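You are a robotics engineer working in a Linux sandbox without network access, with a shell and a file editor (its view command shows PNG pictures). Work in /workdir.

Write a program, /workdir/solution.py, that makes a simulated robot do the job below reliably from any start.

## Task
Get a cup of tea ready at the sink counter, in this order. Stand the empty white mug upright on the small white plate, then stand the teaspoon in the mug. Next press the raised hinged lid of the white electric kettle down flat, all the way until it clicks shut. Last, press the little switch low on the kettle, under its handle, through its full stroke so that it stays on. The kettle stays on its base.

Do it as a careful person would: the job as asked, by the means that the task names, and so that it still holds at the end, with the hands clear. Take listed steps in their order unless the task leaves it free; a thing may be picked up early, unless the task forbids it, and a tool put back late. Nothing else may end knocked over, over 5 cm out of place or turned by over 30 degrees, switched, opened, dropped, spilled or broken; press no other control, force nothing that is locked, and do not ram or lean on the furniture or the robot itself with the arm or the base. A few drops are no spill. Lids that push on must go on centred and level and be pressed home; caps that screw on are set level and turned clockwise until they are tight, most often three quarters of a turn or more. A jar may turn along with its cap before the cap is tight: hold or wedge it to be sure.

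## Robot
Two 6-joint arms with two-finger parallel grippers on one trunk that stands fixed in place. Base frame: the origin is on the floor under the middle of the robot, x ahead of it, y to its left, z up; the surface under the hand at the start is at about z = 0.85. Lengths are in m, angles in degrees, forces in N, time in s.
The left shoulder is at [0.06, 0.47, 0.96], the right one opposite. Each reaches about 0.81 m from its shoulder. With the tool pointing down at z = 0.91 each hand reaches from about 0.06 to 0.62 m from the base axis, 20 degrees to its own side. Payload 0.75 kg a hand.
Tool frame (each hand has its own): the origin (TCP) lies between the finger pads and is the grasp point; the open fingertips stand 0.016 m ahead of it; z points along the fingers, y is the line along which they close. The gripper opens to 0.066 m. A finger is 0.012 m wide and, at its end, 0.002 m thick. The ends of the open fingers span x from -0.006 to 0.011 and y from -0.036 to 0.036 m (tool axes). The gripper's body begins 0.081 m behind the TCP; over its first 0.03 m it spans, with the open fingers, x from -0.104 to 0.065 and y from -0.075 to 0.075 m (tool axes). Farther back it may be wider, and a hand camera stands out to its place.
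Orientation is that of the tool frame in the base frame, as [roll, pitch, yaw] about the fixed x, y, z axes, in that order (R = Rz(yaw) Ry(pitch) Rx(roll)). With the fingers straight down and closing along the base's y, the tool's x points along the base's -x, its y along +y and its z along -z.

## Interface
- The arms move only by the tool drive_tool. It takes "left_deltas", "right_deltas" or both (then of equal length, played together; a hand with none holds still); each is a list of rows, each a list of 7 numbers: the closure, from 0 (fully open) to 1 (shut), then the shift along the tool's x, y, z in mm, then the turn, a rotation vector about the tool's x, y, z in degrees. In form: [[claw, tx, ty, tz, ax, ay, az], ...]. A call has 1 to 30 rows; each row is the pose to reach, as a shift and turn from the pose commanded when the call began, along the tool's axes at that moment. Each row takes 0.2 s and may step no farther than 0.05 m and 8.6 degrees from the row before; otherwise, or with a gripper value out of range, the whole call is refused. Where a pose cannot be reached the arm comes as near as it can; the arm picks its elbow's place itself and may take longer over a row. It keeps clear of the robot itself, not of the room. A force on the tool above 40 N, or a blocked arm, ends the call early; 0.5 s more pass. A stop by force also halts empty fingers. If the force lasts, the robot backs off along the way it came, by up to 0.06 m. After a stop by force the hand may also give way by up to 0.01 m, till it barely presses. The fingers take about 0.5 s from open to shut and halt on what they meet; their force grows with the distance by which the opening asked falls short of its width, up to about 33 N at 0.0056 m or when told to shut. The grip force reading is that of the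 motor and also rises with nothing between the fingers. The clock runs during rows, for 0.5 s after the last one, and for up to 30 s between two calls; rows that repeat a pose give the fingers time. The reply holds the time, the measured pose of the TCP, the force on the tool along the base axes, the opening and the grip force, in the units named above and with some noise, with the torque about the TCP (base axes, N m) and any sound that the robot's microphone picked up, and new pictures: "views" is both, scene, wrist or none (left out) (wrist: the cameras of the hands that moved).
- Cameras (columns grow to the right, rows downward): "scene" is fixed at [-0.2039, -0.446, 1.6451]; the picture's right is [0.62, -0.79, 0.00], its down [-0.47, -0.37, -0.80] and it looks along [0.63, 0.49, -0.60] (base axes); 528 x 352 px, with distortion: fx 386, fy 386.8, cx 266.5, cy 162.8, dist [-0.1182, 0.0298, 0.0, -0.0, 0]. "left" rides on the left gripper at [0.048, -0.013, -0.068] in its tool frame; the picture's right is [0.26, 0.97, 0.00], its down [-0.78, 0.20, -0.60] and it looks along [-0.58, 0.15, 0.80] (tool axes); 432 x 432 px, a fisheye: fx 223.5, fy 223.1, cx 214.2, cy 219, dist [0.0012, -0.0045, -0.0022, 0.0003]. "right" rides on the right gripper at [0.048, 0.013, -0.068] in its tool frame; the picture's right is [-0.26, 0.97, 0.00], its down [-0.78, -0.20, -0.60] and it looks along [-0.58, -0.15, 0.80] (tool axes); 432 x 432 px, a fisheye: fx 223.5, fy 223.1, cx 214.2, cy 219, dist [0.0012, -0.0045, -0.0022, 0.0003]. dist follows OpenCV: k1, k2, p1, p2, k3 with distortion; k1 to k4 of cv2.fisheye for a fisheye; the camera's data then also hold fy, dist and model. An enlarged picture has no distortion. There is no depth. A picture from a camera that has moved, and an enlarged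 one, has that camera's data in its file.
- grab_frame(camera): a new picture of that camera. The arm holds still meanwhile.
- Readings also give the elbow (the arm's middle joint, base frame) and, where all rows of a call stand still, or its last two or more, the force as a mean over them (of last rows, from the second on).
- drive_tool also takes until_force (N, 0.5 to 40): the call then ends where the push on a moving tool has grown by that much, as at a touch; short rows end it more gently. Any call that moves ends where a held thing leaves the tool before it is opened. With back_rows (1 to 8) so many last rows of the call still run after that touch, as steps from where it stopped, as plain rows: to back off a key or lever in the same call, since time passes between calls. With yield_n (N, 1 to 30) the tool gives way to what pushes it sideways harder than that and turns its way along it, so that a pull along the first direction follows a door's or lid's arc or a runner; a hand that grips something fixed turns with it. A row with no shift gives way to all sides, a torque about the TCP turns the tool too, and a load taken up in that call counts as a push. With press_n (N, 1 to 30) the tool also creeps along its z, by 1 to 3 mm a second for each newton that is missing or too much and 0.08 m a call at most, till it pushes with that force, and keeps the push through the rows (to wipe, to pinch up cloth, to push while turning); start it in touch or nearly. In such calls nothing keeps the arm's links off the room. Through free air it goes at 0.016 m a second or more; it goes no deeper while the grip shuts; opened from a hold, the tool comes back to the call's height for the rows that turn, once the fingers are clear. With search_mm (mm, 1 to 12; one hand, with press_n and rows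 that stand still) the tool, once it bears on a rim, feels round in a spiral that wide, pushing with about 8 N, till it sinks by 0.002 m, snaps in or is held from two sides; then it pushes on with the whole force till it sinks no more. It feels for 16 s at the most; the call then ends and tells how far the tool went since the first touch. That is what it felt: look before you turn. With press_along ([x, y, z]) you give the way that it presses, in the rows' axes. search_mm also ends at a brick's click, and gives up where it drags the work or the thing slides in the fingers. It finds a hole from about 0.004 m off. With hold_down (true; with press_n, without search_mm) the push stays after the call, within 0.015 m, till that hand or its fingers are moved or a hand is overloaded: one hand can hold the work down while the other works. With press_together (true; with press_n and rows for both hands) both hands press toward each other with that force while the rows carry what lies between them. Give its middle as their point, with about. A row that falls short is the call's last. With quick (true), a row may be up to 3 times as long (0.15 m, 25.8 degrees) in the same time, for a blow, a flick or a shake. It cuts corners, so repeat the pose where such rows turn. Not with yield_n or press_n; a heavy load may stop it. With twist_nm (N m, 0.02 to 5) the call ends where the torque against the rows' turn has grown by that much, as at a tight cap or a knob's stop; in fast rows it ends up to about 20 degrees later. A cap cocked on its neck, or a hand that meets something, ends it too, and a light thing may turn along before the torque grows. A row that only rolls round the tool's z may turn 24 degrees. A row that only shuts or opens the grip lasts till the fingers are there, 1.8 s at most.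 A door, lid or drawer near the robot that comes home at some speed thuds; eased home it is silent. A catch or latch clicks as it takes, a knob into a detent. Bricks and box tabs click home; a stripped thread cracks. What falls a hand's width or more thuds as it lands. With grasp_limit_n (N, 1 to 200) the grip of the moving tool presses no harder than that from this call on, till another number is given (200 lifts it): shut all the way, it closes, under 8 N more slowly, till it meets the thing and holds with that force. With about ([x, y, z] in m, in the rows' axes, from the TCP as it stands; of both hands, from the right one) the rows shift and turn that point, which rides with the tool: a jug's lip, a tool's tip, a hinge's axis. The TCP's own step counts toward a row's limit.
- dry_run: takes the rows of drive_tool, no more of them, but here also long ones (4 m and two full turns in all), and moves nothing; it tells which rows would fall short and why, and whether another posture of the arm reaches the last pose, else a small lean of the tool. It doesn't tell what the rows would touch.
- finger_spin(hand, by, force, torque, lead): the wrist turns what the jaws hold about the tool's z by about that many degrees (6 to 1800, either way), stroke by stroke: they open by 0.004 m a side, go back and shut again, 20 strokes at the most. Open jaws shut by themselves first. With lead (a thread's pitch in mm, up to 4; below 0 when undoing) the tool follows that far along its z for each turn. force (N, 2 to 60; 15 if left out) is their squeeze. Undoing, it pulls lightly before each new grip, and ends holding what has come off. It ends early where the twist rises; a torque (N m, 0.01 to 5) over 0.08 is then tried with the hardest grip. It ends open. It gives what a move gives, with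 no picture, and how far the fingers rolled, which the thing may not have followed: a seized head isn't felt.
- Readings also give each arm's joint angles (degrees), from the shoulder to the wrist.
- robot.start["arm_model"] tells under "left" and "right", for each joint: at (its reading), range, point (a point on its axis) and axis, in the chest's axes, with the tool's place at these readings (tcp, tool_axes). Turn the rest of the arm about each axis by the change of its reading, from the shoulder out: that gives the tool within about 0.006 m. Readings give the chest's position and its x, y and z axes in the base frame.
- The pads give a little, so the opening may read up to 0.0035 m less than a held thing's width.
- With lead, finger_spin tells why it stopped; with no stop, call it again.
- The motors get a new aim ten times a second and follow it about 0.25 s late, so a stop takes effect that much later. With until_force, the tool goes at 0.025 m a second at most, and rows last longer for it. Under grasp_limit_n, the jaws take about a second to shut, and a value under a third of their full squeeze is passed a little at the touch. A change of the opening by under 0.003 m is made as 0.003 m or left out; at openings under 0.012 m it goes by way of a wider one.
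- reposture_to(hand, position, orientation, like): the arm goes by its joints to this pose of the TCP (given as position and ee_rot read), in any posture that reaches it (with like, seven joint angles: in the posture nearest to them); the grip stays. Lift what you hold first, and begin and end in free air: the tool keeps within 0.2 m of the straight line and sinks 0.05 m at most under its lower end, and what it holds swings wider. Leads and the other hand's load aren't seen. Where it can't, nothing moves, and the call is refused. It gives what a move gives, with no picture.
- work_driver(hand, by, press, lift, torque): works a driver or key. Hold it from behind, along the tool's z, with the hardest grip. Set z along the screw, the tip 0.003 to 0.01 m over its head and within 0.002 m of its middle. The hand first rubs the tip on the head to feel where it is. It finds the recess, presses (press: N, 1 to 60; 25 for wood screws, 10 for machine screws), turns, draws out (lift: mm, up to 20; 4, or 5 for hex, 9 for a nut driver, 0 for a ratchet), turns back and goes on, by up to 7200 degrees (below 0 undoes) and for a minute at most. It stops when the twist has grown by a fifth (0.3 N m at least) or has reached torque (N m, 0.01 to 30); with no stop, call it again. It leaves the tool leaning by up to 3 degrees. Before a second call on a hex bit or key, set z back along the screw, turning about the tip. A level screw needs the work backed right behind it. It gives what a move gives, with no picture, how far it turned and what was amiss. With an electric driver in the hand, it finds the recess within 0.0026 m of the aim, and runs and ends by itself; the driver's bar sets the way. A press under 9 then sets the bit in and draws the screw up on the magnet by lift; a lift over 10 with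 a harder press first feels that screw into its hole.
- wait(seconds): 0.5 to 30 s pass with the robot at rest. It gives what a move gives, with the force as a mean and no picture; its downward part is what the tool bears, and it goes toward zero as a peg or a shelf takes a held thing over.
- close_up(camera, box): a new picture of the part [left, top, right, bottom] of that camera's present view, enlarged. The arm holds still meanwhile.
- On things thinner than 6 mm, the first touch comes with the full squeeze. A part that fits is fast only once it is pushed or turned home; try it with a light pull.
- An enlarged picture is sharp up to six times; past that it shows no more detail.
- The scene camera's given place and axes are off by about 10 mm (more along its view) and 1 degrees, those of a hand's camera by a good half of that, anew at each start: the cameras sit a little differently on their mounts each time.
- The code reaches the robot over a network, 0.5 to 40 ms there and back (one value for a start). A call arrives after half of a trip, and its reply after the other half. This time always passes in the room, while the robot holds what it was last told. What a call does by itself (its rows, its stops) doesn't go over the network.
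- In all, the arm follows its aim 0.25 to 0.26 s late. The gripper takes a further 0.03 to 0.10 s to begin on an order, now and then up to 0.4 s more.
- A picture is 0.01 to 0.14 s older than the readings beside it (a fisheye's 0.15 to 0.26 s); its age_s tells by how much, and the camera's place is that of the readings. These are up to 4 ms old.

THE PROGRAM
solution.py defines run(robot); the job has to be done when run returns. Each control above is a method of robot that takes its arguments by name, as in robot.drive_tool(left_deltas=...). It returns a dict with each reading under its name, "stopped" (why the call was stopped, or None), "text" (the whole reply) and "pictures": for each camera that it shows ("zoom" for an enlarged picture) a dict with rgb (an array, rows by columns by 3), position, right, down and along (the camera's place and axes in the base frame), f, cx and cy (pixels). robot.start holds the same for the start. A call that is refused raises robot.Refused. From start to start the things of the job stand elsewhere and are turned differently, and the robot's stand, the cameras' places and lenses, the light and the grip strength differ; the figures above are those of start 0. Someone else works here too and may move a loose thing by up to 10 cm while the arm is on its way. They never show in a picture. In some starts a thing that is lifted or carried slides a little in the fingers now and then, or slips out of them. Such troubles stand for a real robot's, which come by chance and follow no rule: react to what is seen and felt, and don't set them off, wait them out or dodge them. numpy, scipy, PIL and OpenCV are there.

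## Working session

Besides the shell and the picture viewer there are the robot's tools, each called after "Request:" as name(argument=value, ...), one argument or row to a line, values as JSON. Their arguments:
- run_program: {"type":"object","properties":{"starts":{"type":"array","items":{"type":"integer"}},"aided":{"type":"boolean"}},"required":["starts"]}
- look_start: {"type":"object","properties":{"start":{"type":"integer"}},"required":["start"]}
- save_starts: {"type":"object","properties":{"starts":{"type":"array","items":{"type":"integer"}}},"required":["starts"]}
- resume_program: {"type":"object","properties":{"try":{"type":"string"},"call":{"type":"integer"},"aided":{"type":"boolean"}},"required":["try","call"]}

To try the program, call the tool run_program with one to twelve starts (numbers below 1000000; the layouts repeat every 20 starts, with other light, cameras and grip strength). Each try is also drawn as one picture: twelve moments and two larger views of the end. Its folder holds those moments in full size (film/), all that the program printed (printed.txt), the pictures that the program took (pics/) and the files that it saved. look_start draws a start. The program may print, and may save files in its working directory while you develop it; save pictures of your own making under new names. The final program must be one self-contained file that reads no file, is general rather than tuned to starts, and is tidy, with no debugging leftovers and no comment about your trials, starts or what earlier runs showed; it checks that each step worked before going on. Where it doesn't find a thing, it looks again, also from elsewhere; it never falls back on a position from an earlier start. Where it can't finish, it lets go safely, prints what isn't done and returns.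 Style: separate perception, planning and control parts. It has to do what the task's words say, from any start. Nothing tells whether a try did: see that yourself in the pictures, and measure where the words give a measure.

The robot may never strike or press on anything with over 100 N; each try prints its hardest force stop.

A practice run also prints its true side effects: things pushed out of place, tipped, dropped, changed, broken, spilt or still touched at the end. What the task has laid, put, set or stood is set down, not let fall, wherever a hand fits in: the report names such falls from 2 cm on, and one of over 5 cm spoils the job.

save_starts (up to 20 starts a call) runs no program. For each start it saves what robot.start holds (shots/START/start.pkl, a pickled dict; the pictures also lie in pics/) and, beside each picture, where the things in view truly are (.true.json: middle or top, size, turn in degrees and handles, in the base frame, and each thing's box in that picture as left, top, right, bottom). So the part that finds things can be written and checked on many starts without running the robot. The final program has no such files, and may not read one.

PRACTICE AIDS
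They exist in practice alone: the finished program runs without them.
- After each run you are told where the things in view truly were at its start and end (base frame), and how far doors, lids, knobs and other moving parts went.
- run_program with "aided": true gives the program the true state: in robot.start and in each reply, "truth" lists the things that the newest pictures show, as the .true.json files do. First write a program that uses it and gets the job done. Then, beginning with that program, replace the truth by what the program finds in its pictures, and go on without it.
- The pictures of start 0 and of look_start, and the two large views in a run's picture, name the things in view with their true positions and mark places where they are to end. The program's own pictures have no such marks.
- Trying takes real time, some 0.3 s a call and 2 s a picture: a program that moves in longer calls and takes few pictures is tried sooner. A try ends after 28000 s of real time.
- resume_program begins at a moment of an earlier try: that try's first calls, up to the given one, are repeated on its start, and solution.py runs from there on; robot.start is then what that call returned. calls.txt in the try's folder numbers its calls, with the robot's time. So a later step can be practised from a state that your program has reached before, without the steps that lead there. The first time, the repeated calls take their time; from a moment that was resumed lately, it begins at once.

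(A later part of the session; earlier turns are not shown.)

View /workdir/view/a.png

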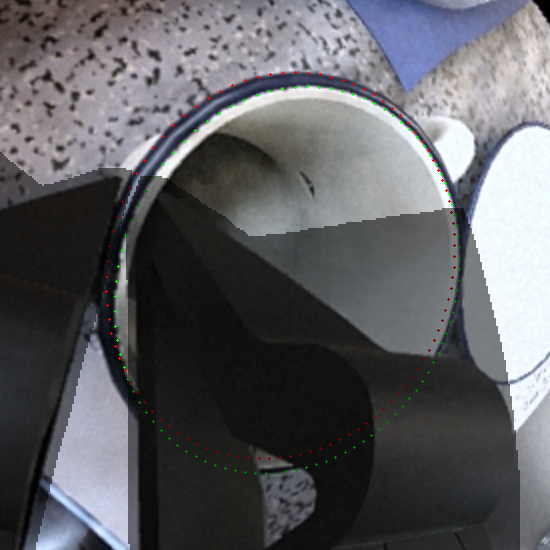

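```bash
cd /workdir && ls . src dev && wc -l src/*.py && cat src/a_head.py src/b_view.py src/c_map.py
```

```text
.:
__pycache__
dev
pics
runs
shots
solution.py
src
start0
view

dev:
K.pkl
aid.py
base.py
e1.py
e2.py
e3.py
e4.py
e4b.py
ed.py
lib.py
logs.py
mk.sh
mont.py
pv.py
rec.py
t1.py
t10.py
t11.py
t12.py
t13.py
t14.py
t15.py
t16.py
t17.py
t18.py
t19.py
t2.py
t20.py
t3.py
t4.py
t5.py
t6.py
t7.py
t8.py
t9.py
trace.py

src:
a_head.py
b_view.py
c_map.py
d_fingers.py
e_things.py
f_kettle.py
g_spoon.py
k_scene.py
m_kin.py
n_room.py
o_plans.py
p_arm.py
q_job.py
   98 src/a_head.py
  282 src/b_view.py
  109 src/c_map.py
   68 src/d_fingers.py
  131 src/e_things.py
  125 src/f_kettle.py
   85 src/g_spoon.py
   42 src/k_scene.py
   59 src/m_kin.py
  119 src/n_room.py
  215 src/o_plans.py
  170 src/p_arm.py
  394 src/q_job.py
 1897 total
"""Tea at the sink counter: mug on plate, teaspoon in mug, kettle lid shut, kettle on.

The fixed camera maps the counter and finds the things on it. The arms read their own pose
only roughly, so each hand is located by matching the speckle in its camera's picture to
that map. Lengths are in m and angles in degrees. The parts are: geometry, perception,
planning, control and the job itself.
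"""
from dataclasses import dataclass, replace
from itertools import chain, product

import cv2
import numpy as np
from scipy import ndimage
from scipy.optimize import least_squares, minimize
from scipy.spatial.transform import Rotation

# ======================================================================================
# Geometry
# ======================================================================================

UP = np.array([0.0, 0.0, 1.0])
COUNTER_Z = 0.85


def unit(v):
    v = np.asarray(v, float)
    return v / np.linalg.norm(v, axis=-1, keepdims=True)


def turn(rotvec):
    """Rotation matrix of a rotation vector."""
    return Rotation.from_rotvec(np.asarray(rotvec, float), degrees=True).as_matrix()


def turn_of(matrix):
    """Rotation vector of a rotation matrix."""
    return Rotation.from_matrix(matrix).as_rotvec(degrees=True)


def level(heading):
    """Level unit vector(s) with this heading."""
    a = np.radians(heading)
    return np.stack([np.cos(a), np.sin(a), np.zeros_like(a)], axis=-1)


def heading_of(v):
    return float(np.degrees(np.arctan2(v[1], v[0])))


def angle_between(a, b):
    return float(np.degrees(np.arccos(np.clip(unit(a) @ unit(b), -1, 1))))


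def wrap(angle):
    return (angle + 180.0) % 360.0 - 180.0


def level_distance(a, b):
    return np.linalg.norm((np.asarray(a) - b)[..., :2], axis=-1)


@dataclass(frozen=True)
class Pose:
    """A place p and axes R (as columns)."""
    p: np.ndarray
    R: np.ndarray

    def __matmul__(self, other):
        return Pose(self.apply(other.p), self.R @ other.R)

    def apply(self, points):
        return np.asarray(points, float) @ self.R.T + self.p

    def inverse(self):
        return Pose(-self.R.T @ self.p, self.R.T)

    def shifted(self, shift):
        return Pose(self.p + shift, self.R)

    def nudged(self, step):
        """Shifted by step[:3] and turned on the spot by step[3:], in the outer axes."""
        return Pose(self.p + step[:3], turn(step[3:]) @ self.R)

    def slid(self, x, y, swing):
        return self.nudged(np.array([x, y, 0, 0, 0, swing]))

    def step_to(self, other):
        return np.r_[other.p - self.p, turn_of(other.R @ self.R.T)]

    def towards(self, other, share):
        return self.nudged(share * self.step_to(other))


def is_near(a, b, distance, angle):
    step = a.step_to(b)
    return np.linalg.norm(step[:3]) < distance and np.linalg.norm(step[3:]) < angle


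# ======================================================================================
# Perception: pictures
# ======================================================================================

FISHEYE_FIELD = 60.0


@dataclass(frozen=True)
class View:
    """A picture, its lens, the camera's pose (x right, y down, z along the view) and a mask
    of the part that the hand's own fingers hide."""
    rgb: np.ndarray
    pose: Pose
    focal: np.ndarray
    centre: np.ndarray
    model: str
    dist: np.ndarray
    hidden: np.ndarray = None

    @staticmethod
    def of(picture):
        axes = np.column_stack([picture["right"], picture["down"], picture["along"]])
        pose = Pose(np.array(picture["position"], float), Rotation.from_matrix(axes).as_matrix())
        return View(np.asarray(picture["rgb"], np.float32), pose,
                    np.array([picture["f"], picture.get("fy", picture["f"])]),
                    np.array([picture["cx"], picture["cy"]]), picture.get("model", "plain"),
                    np.asarray(picture.get("dist", np.zeros(4)), float))

    @property
    def size(self):
        return np.array(self.rgb.shape[1::-1])

    @property
    def grey(self):
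        return self.rgb.mean(axis=2)

    def at(self, pose):
        return replace(self, pose=pose)

    def _stretch(self, r):
        k = self.dist
        if self.model == "fisheye":
            return 1 + k[0] * r**2 + k[1] * r**4 + k[2] * r**6 + k[3] * r**8
        r = np.minimum(r, 1.5)
        return 1 + k[0] * r**2 + k[1] * r**4

    def project(self, points):
        """Pixels (column, row) of points."""
        q = (np.asarray(points) - self.pose.p) @ self.pose.R
        off = np.maximum(np.hypot(q[..., 0], q[..., 1]), 1e-9)
        if self.model == "fisheye":
            r = np.minimum(np.arctan2(off, q[..., 2]), 1.6)
        else:
            r = off / np.maximum(q[..., 2], 1e-6)
        return self.centre + self.focal * q[..., :2] * (r * self._stretch(r) / off)[..., None]

    def rays(self, pixels):
        q = (np.asarray(pixels) - self.centre) / self.focal
        seen = np.maximum(np.linalg.norm(q, axis=-1), 1e-9)
        r = seen
        for _ in range(8):
            r = seen / self._stretch(r)
        off = r if self.model == "fisheye" else np.arctan(r)
        local = np.concatenate([q * (np.sin(off) / seen)[..., None], np.cos(off)[..., None]], -1)
        return local @ self.pose.R.T

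    def on_level(self, pixels, z=COUNTER_Z):
        """Where the rays of these pixels meet the level plane at height z."""
        rays = self.rays(pixels)
        return self.pose.p + rays * ((z - self.pose.p[2]) / rays[..., 2])[..., None]

    def shows(self, pixels, margin=2):
        inside = ((pixels >= margin) & (pixels <= self.size - 1 - margin)).all(axis=-1)
        if self.model == "fisheye":
            off = np.linalg.norm((pixels - self.centre) / self.focal, axis=-1)
            inside &= off < np.radians(FISHEYE_FIELD)
        if self.hidden is not None:
            inside &= sample(self.hidden, pixels) < 0.5
        return inside

    def pixel_size(self, point):
        return float(np.linalg.norm(point - self.pose.p) / self.focal[0])


def sample(image, pixels):
    """Interpolated values of an image at an array of (column, row) places."""
    pixels = np.asarray(pixels, np.float32)
    flat = pixels.reshape(-1, 2)
    grid = np.zeros((-(-len(flat) // 1024) * 1024, 2), np.float32)
    grid[:len(flat)] = flat
    values = cv2.remap(image, grid.reshape(-1, 1024, 2), None, cv2.INTER_LINEAR,
                       borderMode=cv2.BORDER_REPLICATE)
    return values.reshape(len(grid), -1)[:len(flat)].reshape(pixels.shape[:-1] + image.shape[2:])


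def blur(image, sigma):
    return cv2.GaussianBlur(np.asarray(image, np.float32), (0, 0), sigma)


def masked_blur(image, mask, sigma):
    return blur(image * mask, sigma) / np.maximum(blur(mask, sigma), 1e-3)


def damped(misfits):
    """Misfits, made so that a least-squares fit pays little heed to the large ones."""
    return np.sign(misfits) * np.sqrt(np.log1p(misfits**2))


def peak_offset(before, at, after):
    """Offset of the top of the parabola through three neighbouring values."""
    return np.clip(0.5 * (before - after) / np.minimum(before - 2 * at + after, -1e-9), -1, 1)


@dataclass(frozen=True)
class Grid:
    """A level raster; rows run along x and columns along y."""
    low: tuple
    high: tuple
    cell: float

    @staticmethod
    def around(place, reach, cell=0.001):
        return Grid(place[:2] - reach, place[:2] + reach + cell / 2, cell)

    def points(self, z=COUNTER_Z):
        x, y = (np.arange(a, b, self.cell) for a, b in zip(self.low, self.high))
        return np.stack(np.broadcast_arrays(x[:, None], y[None, :], z), axis=-1)

    def place(self, index, z=COUNTER_Z):
        xy = np.asarray(self.low) + self.cell * np.asarray(index, float)
        return np.concatenate([xy, np.full(xy.shape[:-1] + (1,), z)], axis=-1)


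def rectify(views, points):
    """The colours that the views show at these points, and the mask of those shown."""
    total = np.zeros(points.shape, np.float32)
    weights = np.zeros(points.shape[:-1], np.float32)
    for view in views:
        pixels = view.project(points)
        inset = np.minimum(pixels, view.size - pixels).min(axis=-1)
        weight = view.shows(pixels) * np.clip(inset, 1, 30).astype(np.float32)
        total += weight[..., None] * sample(view.rgb, pixels)
        weights += weight
    return total / np.maximum(weights, 1e-6)[..., None], weights > 0


@dataclass(frozen=True)
class Outline:
    """Points on a thing's edges, each with the edge's direction and a step into the thing."""
    points: np.ndarray
    along: np.ndarray
    inward: np.ndarray

    @staticmethod
    def line(start, end, inward, count):
        share = (np.arange(count)[:, None] + 0.5) / count
        along = np.subtract(end, start)
        return Outline(start + share * along, np.tile(unit(along), (count, 1)),
                       np.tile(unit(inward), (count, 1)))

    @staticmethod
    def circle(radius, height=0.0, count=96):
        out = level(np.arange(count) * 360.0 / count)
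        return Outline(radius * out + height * UP, np.cross(UP, out), -out)

    @staticmethod
    def tube(path, radius, eye, count):
        """Both edges, seen from eye, of a tube along a path of (x, z) places."""
        path = np.insert(np.asarray(path, float), 1, 0.0, axis=1)
        length = np.r_[0, np.cumsum(np.linalg.norm(np.diff(path, axis=0), axis=1))]
        at = np.linspace(0, length[-1], count)
        middle = np.column_stack([np.interp(at, length, column) for column in path.T])
        along = unit(np.gradient(middle, axis=0))
        out = unit(np.cross(along, middle - eye))
        return Outline.join([Outline(middle + s * radius * out, along, -s * out) for s in (1, -1)])

    @staticmethod
    def join(parts):
        return Outline(*(np.vstack([getattr(part, name) for part in parts])
                         for name in ("points", "along", "inward")))

    def only(self, keep):
        return Outline(self.points[keep], self.along[keep], self.inward[keep])

    def placed(self, pose):
        return Outline(pose.apply(self.points), self.along @ pose.R.T, self.inward @ pose.R.T)

    def in_view(self, view):
        """The points' pixels and the edges' normals there, which point out of the thing."""
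        pixels = view.project(self.points)
        tangent = unit(view.project(self.points + 1e-4 * self.along) - pixels + 1e-12)
        normal = np.stack([-tangent[:, 1], tangent[:, 0]], axis=1)
        into = ((view.project(self.points + 1e-4 * self.inward) - pixels) * normal).sum(axis=1)
        return pixels, normal * np.where(into > 0, -1, 1)[:, None]


def profiles(image, pixels, normals, reach):
    """Offsets along the normals, and the image's change over 2 px there, evened out sideways."""
    offsets = np.arange(-reach - 1, reach + 1.01, 0.25)
    across = pixels[:, None] + offsets[:, None] * normals[:, None]
    along = normals[:, None, ::-1] * [1, -1]
    profile = np.mean([sample(image, across + k * along) for k in (-3, -1.5, 0, 1.5, 3)], axis=0)
    return offsets[4:-4], profile[:, 8:] - profile[:, :-8]


def strongest(strength, offsets, pixels, normals):
    best = strength.argmax(axis=1)
    inner = (best > 0) & (best < len(offsets) - 1)
    return pixels + offsets[best, None] * normals, strength.max(axis=1) * inner


def steepest_rise(image, pixels, normals, reach):
    """Where a grey image rises most steeply along each normal, and by how much."""
    offsets, change = profiles(image, pixels, normals, reach)
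    return strongest(change, offsets, pixels, normals)


def strongest_change(colours, pixels, normals, reach):
    """Where the colour changes most along each normal, and by how much."""
    offsets, change = profiles(colours, pixels, normals, reach)
    return strongest(np.linalg.norm(change, axis=-1), offsets, pixels, normals)


def contrast(image, view, outline, gap):
    """How much higher the image is just inside than just outside each point of an outline."""
    pixels, normals = outline.in_view(view)
    step = normals * max(1.0, gap / view.pixel_size(outline.points[0]))
    change = sample(image, pixels - step) - sample(image, pixels + step)
    change[~view.shows(pixels)] = 0
    return change


def edge_evidence(colours, view, outline, gap):
    """How many of an outline's points lie on a steady change of colour."""
    if len(outline.points) == 0:
        return 0.0
    change = ndimage.uniform_filter1d(contrast(colours, view, outline, gap), 7, axis=0)
    return float(np.minimum(np.linalg.norm(change, axis=1) / 0.45, 1).sum())


def fit_on_counter(views, edges_from, guess, reach):
    """Slides and swings a thing until its edges, as edges_from(eye) gives them, lie on those
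    in the views. Gives its pose and the share of the edges in view that agree."""
    colours = [blur(np.log(view.rgb + 15), 0.6) for view in views]
    step = np.zeros(3)

    def measure(image, view, width):
        pose = guess.slid(*step)
        outline = edges_from(pose.inverse().apply(view.pose.p))
        pixels, normals = outline.placed(pose).in_view(view)
        size = view.pixel_size(pose.apply(outline.points.mean(axis=0)))
        edges, change = strongest_change(image, pixels, normals, max(2.0, width / size))
        seen = view.shows(pixels) & (change > 0.12)
        return view, outline.points[seen], edges[seen], normals[seen] * size, view.shows(pixels)

    def misfit(x):
        off = [((view.project(guess.slid(*x).apply(points)) - edges) * normals).sum(axis=1)
               for view, points, edges, normals, _ in found]
        return np.r_[damped(np.concatenate(off) / 0.0008), x / [0.02, 0.02, 15.0]]

    for width in reach * np.array([1.0, 1.0, 0.7, 0.5]):
        found = [measure(image, view, width) for image, view in zip(colours, views)]
        step = least_squares(misfit, step, x_scale=[0.001, 0.001, 1], ftol=1e-4).x
    agree = (np.abs(misfit(step)[:-3]) < damped(2.0)).sum()
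    shown = [part[-1] for part in found]
    return guess.slid(*step), agree / max(np.concatenate(shown).sum(), 0.6 * len(shown[0]))


def overlaps_body(points, eye, radii, heights):
    """Whether the line of sight to each point meets an upright round body at the origin."""
    z = np.linspace(heights[0], heights[-1], 24)
    axis = z[:, None] * UP - eye
    sight = unit(points - eye)
    rise = np.where(np.abs(sight[:, 2:]) < 0.05, 0.05, sight[:, 2:])
    cut = eye + sight[:, None] * (axis[:, 2] / rise)[..., None]
    radius = np.interp(z, heights, radii)
    through = np.linalg.norm(cut[..., :2], axis=-1) < radius
    nearest = eye + sight * (-(sight[:, :2] @ eye[:2]) / (sight[:, :2]**2).sum(axis=1))[:, None]
    beside = np.hypot(*nearest[:, :2].T) < np.interp(nearest[:, 2], heights, radii, 0, 0)
    return through.any(axis=1) | beside


# ======================================================================================
# Perception: the counter's map, and a camera's pose on it
# ======================================================================================

MAP_GRID = Grid((0.24, -0.56), (0.72, 0.40), 0.00125)
MAP_MIDDLE = np.array([0.45, -0.05, COUNTER_Z])
PATCH = 28


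def speckle(colours, shown):
    """The fine pattern of a rectified picture, evened out in contrast."""
    mask = shown.astype(np.float32)
    grey = np.log(colours.mean(axis=2) + 20)
    fine = masked_blur(grey, mask, 0.8) - masked_blur(grey, mask, 3.5)
    return mask * fine / np.sqrt(masked_blur(fine**2, mask, 7.0) + 0.015**2)


@dataclass(frozen=True)
class Sighting:
    """A hand camera's view, put right, with its pixels that were matched to map points."""
    view: View
    pixels: np.ndarray
    points: np.ndarray


class CounterMap:
    """The counter from above, made of the fixed camera's close-ups."""

    def __init__(self, tiles):
        self.tiles = tiles
        self.points = MAP_GRID.points()
        self.pattern = speckle(*rectify(tiles, self.points))

    def _matches(self, view, search, stride):
        colours, shown = rectify([view], self.points)
        away = np.linalg.norm(self.points - view.pose.p, axis=-1)
        shown &= away**2 / max(view.pose.p[2] - COUNTER_Z, 0.01) / view.focal[0] < 0.0035
        pattern = speckle(colours, shown)
        whole = cv2.erode(shown.astype(np.uint8), np.ones((PATCH, PATCH)), anchor=(0, 0),
                          borderValue=0)
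        reach = int(search / MAP_GRID.cell)
        found = []
        for i, j in stride * np.argwhere(whole[::stride, ::stride]):
            top, left = max(i - reach, 0), max(j - reach, 0)
            window = self.pattern[top:i + PATCH + reach, left:j + PATCH + reach]
            score = cv2.matchTemplate(window, pattern[i:i + PATCH, j:j + PATCH],
                                      cv2.TM_CCOEFF_NORMED)
            a, b = np.unravel_index(score.argmax(), score.shape)
            if score[a, b] > 0.35 and 0 < a < score.shape[0] - 1 and 0 < b < score.shape[1] - 1:
                found.append([i, j, top + a + peak_offset(*score[a - 1:a + 2, b]),
                              left + b + peak_offset(*score[a, b - 1:b + 2])])
        found = np.reshape(found, (-1, 4)) + (PATCH - 1) / 2
        return MAP_GRID.place(found[:, :2]), MAP_GRID.place(found[:, 2:])

    def locate(self, view):
        """The Sighting of a view whose pose is roughly known, or None."""
        guess = view.pose
        for search, stride, tolerance in ((0.075, 14, 0.004), (0.012, 14, 0.002),
                                          (0.005, 10, 0.001)):
            seen, mapped = self._matches(view, search, stride)
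            if len(seen) < 10:
                return None
            _, agree = cv2.findHomography(1000 * seen[:, :2], 1000 * mapped[:, :2], cv2.RANSAC,
                                          1000 * tolerance, maxIters=5000)
            if agree is None or agree.sum() < 10:
                return None
            agree = agree.ravel() > 0
            pixels, points = view.project(seen[agree]), mapped[agree]

            def misfit(step):
                moved = view.at(guess.nudged(step))
                return np.r_[(moved.project(points) - pixels).ravel() / 0.7,
                             step[:3] / 0.03, step[3:] / 6.0]

            step = least_squares(misfit, guess.step_to(view.pose), loss="soft_l1",
                                 x_scale=[0.003] * 3 + [1.0] * 3).x
            view = view.at(guess.nudged(step))
        plausible = np.linalg.norm(step[:3]) < 0.08 and np.linalg.norm(step[3:]) < 15
        return Sighting(view, pixels, points) if plausible and len(points) >= 25 else None


def level_scene(scene_pose, given_pose, sightings, read_poses):
    """The fixed camera's pose that agrees best with the hands' sightings.

    scene_pose is the pose that the map was made with, given_pose the one the robot tells,
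    and read_poses are the hand cameras' poses as the arms read them.
    """
    picks = [np.linspace(0, len(s.points) - 1, 80).astype(int) for s in sightings]
    local = [(s.points[k] - scene_pose.p) @ scene_pose.R for s, k in zip(sightings, picks)]

    def misfit(x):
        steps = x.reshape(-1, 6)
        scene = given_pose.nudged(steps[0])
        out = [steps[0, :3] / 0.010, steps[0, 3:] / 0.8]
        for sighting, pick, rays, read, step in zip(sightings, picks, local, read_poses, steps[1:]):
            rays = rays @ scene.R.T
            points = scene.p + rays * ((COUNTER_Z - scene.p[2]) / rays[:, 2:])
            pose = read.nudged(step)
            fingers = [0.0, 0.0, 0.085]
            out += [(sighting.view.at(pose).project(points) - sighting.pixels[pick]).ravel() / 0.3,
                    (pose.apply(fingers) - read.apply(fingers)) / 0.007, step[3:] / 4.0]
        return np.concatenate(out)

    start = [given_pose.step_to(scene_pose)]
    start += [read.step_to(s.view.pose) for s, read in zip(sightings, read_poses)]
    best = least_squares(misfit, np.concatenate(start), loss="soft_l1", x_scale="jac").x
    return given_pose.nudged(best[:6])
```

```bash
cd /workdir && cat src/d_fingers.py src/e_things.py src/g_spoon.py src/k_scene.py
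```

```text
# ======================================================================================
# Perception: the fingers in the hand's own camera
# ======================================================================================

FULL_OPENING = 0.066
FINGERTIP = np.array([0.0057, 0.0, 0.016])


def finger_edges(opening, side):
    """Corners (back inner, front inner, front outer) of a fingertip and its edges' runs."""
    y = side * opening / 2
    corners = np.array([[0.0008, y, 0.016], [0.0106, y, 0.016], [0.0106, y + side * 0.0022, 0.016]])
    runs = np.array([[-0.358, side * 0.098, -1], [0.204, side * 0.098, -1], [0.204, side * 0.42, -1]])
    return corners, runs


def finger_outline(opening):
    parts = []
    for side in (1, -1):
        (back, front, outer), runs = finger_edges(opening, side)
        parts += [Outline.line(back, back + 0.045 * runs[0], [1, side, 0], 24),
                  Outline.line(outer, outer + 0.025 * runs[2], [-1, 0, 0], 18),
                  Outline.line(back, front, [0, 0.4 * side, -1], 5)]
    return Outline.join(parts)


def finger_mask(view, mount, opening, grow=4):
    """1 where the fingers cover the picture of a camera with this pose on the tool."""
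    mask = np.zeros(view.rgb.shape[:2], np.uint8)
    depth = np.linspace(0, 1, 12)[:, None]
    for side in (1, -1):
        corners, runs = finger_edges(opening, side)
        knuckle = corners[2] + 0.027 * runs[2]
        rim = np.vstack([corners[0] + 0.085 * depth[::-1] * runs[0], corners,
                         corners[2] + 0.027 * depth * runs[2],
                         knuckle + depth * [0.020, side * 0.022, -0.012],
                         knuckle + [0.020, side * 0.022, -0.012] + depth * [-0.02, 0, -0.045]])
        cv2.fillPoly(mask, [view.at(mount).project(rim).round().astype(np.int32)], 1)
    return cv2.dilate(mask, np.ones((2 * grow + 1, 2 * grow + 1))).astype(np.float32)


def calibrate_mount(views, opening, given):
    """The hand camera's true pose on the tool, from the fingers' outline, or None."""
    outline = finger_outline(opening)
    grey = np.mean([view.grey for view in views], axis=0)
    view = views[0].at(given)
    _, normals = outline.in_view(view)
    span = np.arange(-0.018, 0.0181, 0.0015)
    shifts = np.stack(np.meshgrid(span, span, span), axis=-1).reshape(-1, 3)
    pixels = view.project(outline.points - shifts[:, None])
    soft = blur(np.log(grey + 15), 1.2)
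    contrast = sample(soft, pixels + 2.5 * normals) - sample(soft, pixels - 2.5 * normals)
    score = np.clip(contrast, -0.5, 0.5).mean(axis=1) - 50 * (shifts**2).sum(axis=1)
    step = np.r_[shifts[score.argmax()], 0, 0, 0]
    for reach in (5, 3, 2, 2):
        pixels, normals = outline.in_view(view.at(given.nudged(step)))
        edges, rise = steepest_rise(blur(grey, 0.7), pixels, normals, reach)

        def misfit(x):
            off = ((view.at(given.nudged(x)).project(outline.points) - edges) * normals).sum(axis=1)
            return np.r_[off[rise > 3] / 0.4, x[:3] / 0.006, x[3:] / 0.35]

        fit = least_squares(misfit, step, loss="cauchy", x_scale=[0.001] * 3 + [0.3] * 3)
        step = fit.x
    close = (np.abs(fit.fun[:-6]) < 2).sum()
    return given.nudged(step) if close > 0.5 * len(pixels) else None


# ======================================================================================
# Perception: mug and plate, by the edge between their white enamel and their dark rim
# ======================================================================================

MUG_RADIUS, MUG_HEIGHT, MUG_FLOOR = 0.039, 0.078, 0.006
MUG_HANDLE = [(0.044, 0.066), (0.058, 0.066), (0.069, 0.058), (0.072, 0.044), (0.069, 0.031),
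              (0.057, 0.023), (0.044, 0.021)]
PLATE_RADIUS, PLATE_HEIGHT, PLATE_FLOOR = 0.080, 0.020, 0.006


@dataclass(frozen=True)
class Rim:
    """The circle where a thing's white ends, and its height above the thing's foot."""
    radius: float
    height: float


MUG_RIM = Rim(0.0391, 0.0775)
PLATE_RIM = Rim(0.0785, 0.0180)


def search_rim(views, rim, grid, foot_z):
    """The pose of the upright rim that shows most clearly on the grid."""
    z = foot_z + rim.height
    colours, shown = rectify(views, grid.points(z))
    shown = cv2.erode(shown.astype(np.uint8), np.ones((7, 7)))
    dx, dy = np.gradient(blur(np.log(colours[..., :2].mean(axis=2) + 15), 0.0008 / grid.cell))
    edge = np.hypot(dx, dy)
    gain = shown * np.minimum(edge / (80 * grid.cell), 1) / np.maximum(edge, 1e-6)
    radius = rim.radius / grid.cell
    half = int(radius + 5)
    i, j = np.mgrid[-half:half + 1, -half:half + 1]
    r = np.maximum(np.hypot(i, j), 1e-6)
    ring = np.exp(-0.5 * ((r - radius) * grid.cell / 0.0008)**2)
    ring /= ring.sum()
    score = -sum(cv2.filter2D(d * gain, -1, (ring * k / r).astype(np.float32),
                              borderType=cv2.BORDER_CONSTANT) for d, k in ((dx, i), (dy, j)))
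    return Pose(grid.place(np.unravel_index(score.argmax(), score.shape), z), np.eye(3))


def fit_rim(view, rim, guess, slack, reach=0.003):
    """The rim's pose in one view, and the share of the rim that was seen.

    slack tells how far (x, y, z in m, then tilt in degrees) it may well lie off the guess.
    """
    outline = Outline.circle(rim.radius)
    grey = blur(view.rgb[..., :2].mean(axis=2), 0.6)
    scale = np.r_[slack, slack[3]]
    size = view.pixel_size(guess.p)
    step = np.zeros(5)

    def pose_at(x):
        return guess.nudged(np.r_[x, 0])

    for width in (reach, reach / 2, reach / 3):
        pixels, normals = outline.placed(pose_at(step)).in_view(view)
        edges, drop = steepest_rise(-grey, pixels, normals, max(2.0, width / size))
        usable = view.shows(edges, 3) & (drop > 0.08 * (sample(grey, edges) + 15))

        def misfit(x):
            off = ((view.project(pose_at(x).apply(outline.points)) - edges) * normals).sum(axis=1)
            return np.r_[damped(off[usable] * size / 0.0004), x / scale]

        step = least_squares(misfit, step, x_scale=[0.001] * 3 + [1] * 2).x
    close = np.abs(misfit(step)[:-5]) < damped(max(3.0, 0.7 * size / 0.0004))
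    return pose_at(step), close.sum() / len(pixels)


def refind_rim(view, rim, guess):
    """The pose of a rim that may have shifted and tipped from the guess, or None."""
    slack = [0.01, 0.01, 0.01, 12.0]
    pose, share = fit_rim(view, rim, guess, slack, 0.004)
    if share < 0.6:
        starts = [guess.nudged(np.array([x, y, z, 0, 0, 0])) for x, y, z in
                  product((-0.008, 0, 0.008), (-0.008, 0, 0.008), (0, -0.012))]
        pose, share = max((fit_rim(view, rim, start, slack, 0.006) for start in starts),
                          key=lambda fit: fit[1])
    return pose if share > 0.45 else None


def fit_standing_rim(view, rim, guess):
    """Where an upright rim at the guess's height stands, and the share of it that was seen."""
    sight = guess.p - view.pose.p
    pose, share = fit_rim(view, rim, guess, [0.008, 0.008, 0.008, 1.0])
    middle = view.on_level(view.project(pose.p), guess.p[2])
    fits = np.linalg.norm(middle - pose.p) < 0.004 + 0.03 * np.linalg.norm(sight)
    return middle, share * (fits and angle_between(pose.R[:, 2], UP) < 8)


def find_rim(views, rim, grid, foot_z=COUNTER_Z, least=0.62):
    """Where the foot of the upright thing with this rim stands, or None."""
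    guess = search_rim(views, rim, grid, foot_z)
    middle, share = max((fit_standing_rim(view, rim, guess) for view in views),
                        key=lambda fit: fit[1])
    return middle - rim.height * UP if share >= least else None


def handle_evidence(view, place):
    """How clearly the handle of a mug at this place shows at each heading, in steps of 5."""
    colour = np.log(view.rgb + 15)
    cream = blur(1.5 * colour[..., :2].mean(axis=2) - colour[..., 2], 0.7)
    evidence = []
    for heading in range(0, 360, 5):
        foot = Pose(place, turn(heading * UP))
        eye = foot.inverse().apply(view.pose.p)
        edges = Outline.tube(MUG_HANDLE, 0.0055, eye, 16)
        free = ~overlaps_body(edges.points, eye, [0.043, 0.043], [0.0, MUG_HEIGHT])
        gain = contrast(cream, view, edges.placed(foot), 0.003)
        evidence.append((free * np.clip(gain / 0.15, -1, 1)).mean())
    return np.array(evidence)


@dataclass(frozen=True)
class Mug:
    """Where the mug stands, and its handle's heading if that is known."""
    foot: np.ndarray
    handle: float = None

    @property
    def rim(self):
        return self.foot + MUG_RIM.height * UP


def find_mug(views, grid, foot_z=COUNTER_Z, least=0.62):
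    foot = find_rim(views, MUG_RIM, grid, foot_z, least)
    if foot is None:
        return None
    evidence = np.max([handle_evidence(view, foot) for view in views], axis=0)
    return Mug(foot, 5.0 * evidence.argmax() if evidence.max() > 0.55 else None)


# ======================================================================================
# Perception: the spoon. Its frame lies under its middle, with x towards the bowl.
# ======================================================================================

SPOON_LENGTH = 0.125
SPOON_HANDLE = ([-0.0625, 0.026], [0.0060, 0.0025])
SPOON_OVAL = (0.0445, 0.018, 0.0115)


def spoon_edges(_eye=None):
    (end, neck), (wide, narrow) = SPOON_HANDLE
    middle, long, short = SPOON_OVAL
    parts = [Outline.line(np.array([end, s * wide, 0.002]), [neck, s * narrow, 0.005],
                          [0, -s, 0], 28) for s in (1, -1)]
    parts.append(Outline.line(np.array([end, -wide, 0.002]), [end, wide, 0.002], [1, 0, 0], 4))
    out = level(np.linspace(-155, 155, 36))
    parts.append(Outline(out * [long, short, 0] + [middle, 0, 0.005],
                         unit(np.cross(UP, out) * [long, short, 0]), -out))
    return Outline.join(parts)


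def spoon_zones(heading, cell):
    """Averaging kernels for the handle, the counter by it, the bowl and the counter round it."""
    half = int(0.08 / cell)
    i, j = cell * np.mgrid[-half:half + 1, -half:half + 1]
    cos, sin, _ = level(heading)
    x, y = cos * i + sin * j, cos * j - sin * i
    width = np.interp(x, *SPOON_HANDLE)
    along = (x > -0.060) & (x < 0.020)
    oval = np.hypot((x - SPOON_OVAL[0]) / SPOON_OVAL[1], y / SPOON_OVAL[2])
    zones = [along & (np.abs(y) < width - 0.0012),
             along & (np.abs(y - width - 0.007) < 0.0045),
             along & (np.abs(y + width + 0.007) < 0.0045),
             oval < 0.85, (oval > 1.2) & (oval < 1.9) & (x > 0.03)]
    return [(zone / zone.sum()).astype(np.float32) for zone in zones]


def search_spoon(views, grid, count=8):
    """(score, pose) of the places where the counter's speckle has a gap of the spoon's shape."""
    colours, shown = rectify(views, grid.points(COUNTER_Z + 0.003))
    shown = cv2.erode(shown.astype(np.uint8), np.ones((5, 5))).astype(np.float32)
    grey = blur(np.log(colours.mean(axis=2) + 20), 0.0007 / grid.cell)
    dx, dy = np.gradient(grey, grid.cell / 0.001)
    disc = cv2.getStructuringElement(cv2.MORPH_ELLIPSE, (2 * int(0.003 / grid.cell) + 1,) * 2)
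    spots = np.minimum(cv2.morphologyEx(grey, cv2.MORPH_BLACKHAT, disc), 0.12)

    def mean(image, zone, unseen):
        return cv2.filter2D(np.where(shown > 0, image, unseen).astype(np.float32), -1, zone)

    best, headings = np.full(grey.shape, -np.inf), np.zeros(grey.shape)
    for heading in range(0, 360, 5):
        handle, left, right, bowl, ring = spoon_zones(heading, grid.cell)
        cos, sin, _ = level(heading)
        rough = np.minimum(np.abs(cos * dx + sin * dy), 0.05)
        beside = np.minimum(mean(rough, left, 0.01), mean(rough, right, 0.01))
        score = (np.log((beside + 0.004) / (mean(rough, handle, 0.03) + 0.004))
                 + 0.7 * np.log((mean(spots, ring, 0.02) + 0.01) / (mean(spots, bowl, 0.05) + 0.01)))
        headings[score > best] = heading
        best = np.maximum(best, score)
    peaks = np.argwhere(best == ndimage.maximum_filter(best, int(0.012 / grid.cell)))
    peaks = sorted(map(tuple, peaks), key=lambda peak: -best[peak])[:count]
    return [(best[peak], Pose(grid.place(peak), turn(headings[peak] * UP))) for peak in peaks]


def find_spoon(views, grid):
    """The pose of the spoon where it lies on the counter, or None."""
    options = []
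    for score, guess in search_spoon(views, grid):
        showing = [view for view in views if view.shows(view.project(guess.p))]
        if showing:
            pose, share = fit_on_counter(showing, spoon_edges, guess, 0.003)
            options.append((score + 3 * share, pose))
    score, pose = max(options, key=lambda option: option[0], default=(0, None))
    return pose if score > 2.6 else None


def find_jug_flank(view):
    """The y up to which the blue jug reaches in a view from its left, or None."""
    red, _, blue = np.moveaxis(blur(view.rgb, 1.5), 2, 0)
    pixels = np.argwhere(blue > 1.35 * red + 12)[:, ::-1]
    x, y, _ = view.on_level(pixels).T
    y = y[(x > 0.25) & (x < 0.65) & (y > -0.9) & (y < -0.4)]
    return float(np.percentile(y, 99.5)) if len(y) > 300 else None


# ======================================================================================
# Perception: the fixed camera
# ======================================================================================


def box_around(place, reach, height=0.0):
    return np.array([place + [x, y, z] for x in (-reach, reach) for y in (-reach, reach)
                     for z in (0.0, height)])


class SceneCamera:
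    def __init__(self, robot):
        self.robot = robot
        self.view = View.of(robot.start["pictures"]["scene"])
        self.given_pose = self.view.pose

    def picture(self):
        return View.of(self.robot.grab_frame(camera="scene")["pictures"]["scene"]).at(self.view.pose)

    def close_up(self, points):
        """An enlarged view that holds these points."""
        pixels = self.view.project(points)
        low = np.clip(pixels.min(axis=0), 0, self.view.size - 20)
        high = np.clip(pixels.max(axis=0), low + 20, self.view.size)
        reply = self.robot.close_up(camera="scene", box=[int(v) for v in (*low, *high)])
        return View.of(reply["pictures"]["zoom"]).at(self.view.pose)

    def tiles(self):
        """Close-ups that cover the counter between them."""
        return [self.close_up(box_around(MAP_MIDDLE + [0, y, 0], 0.16)) for y in (-0.27, 0, 0.25)]

    def map_counter(self, tiles, hand_views):
        """Puts this camera's pose right by the hands' views and gives the map of the tiles."""
        for _ in range(2):
            counter = CounterMap([tile.at(self.view.pose) for tile in tiles])
            pairs = [(counter.locate(view), view.pose) for view in hand_views]
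            pairs = [pair for pair in pairs if pair[0] is not None]
            if pairs:
                self.view = self.view.at(level_scene(self.view.pose, self.given_pose, *zip(*pairs)))
        return CounterMap([tile.at(self.view.pose) for tile in tiles])
```

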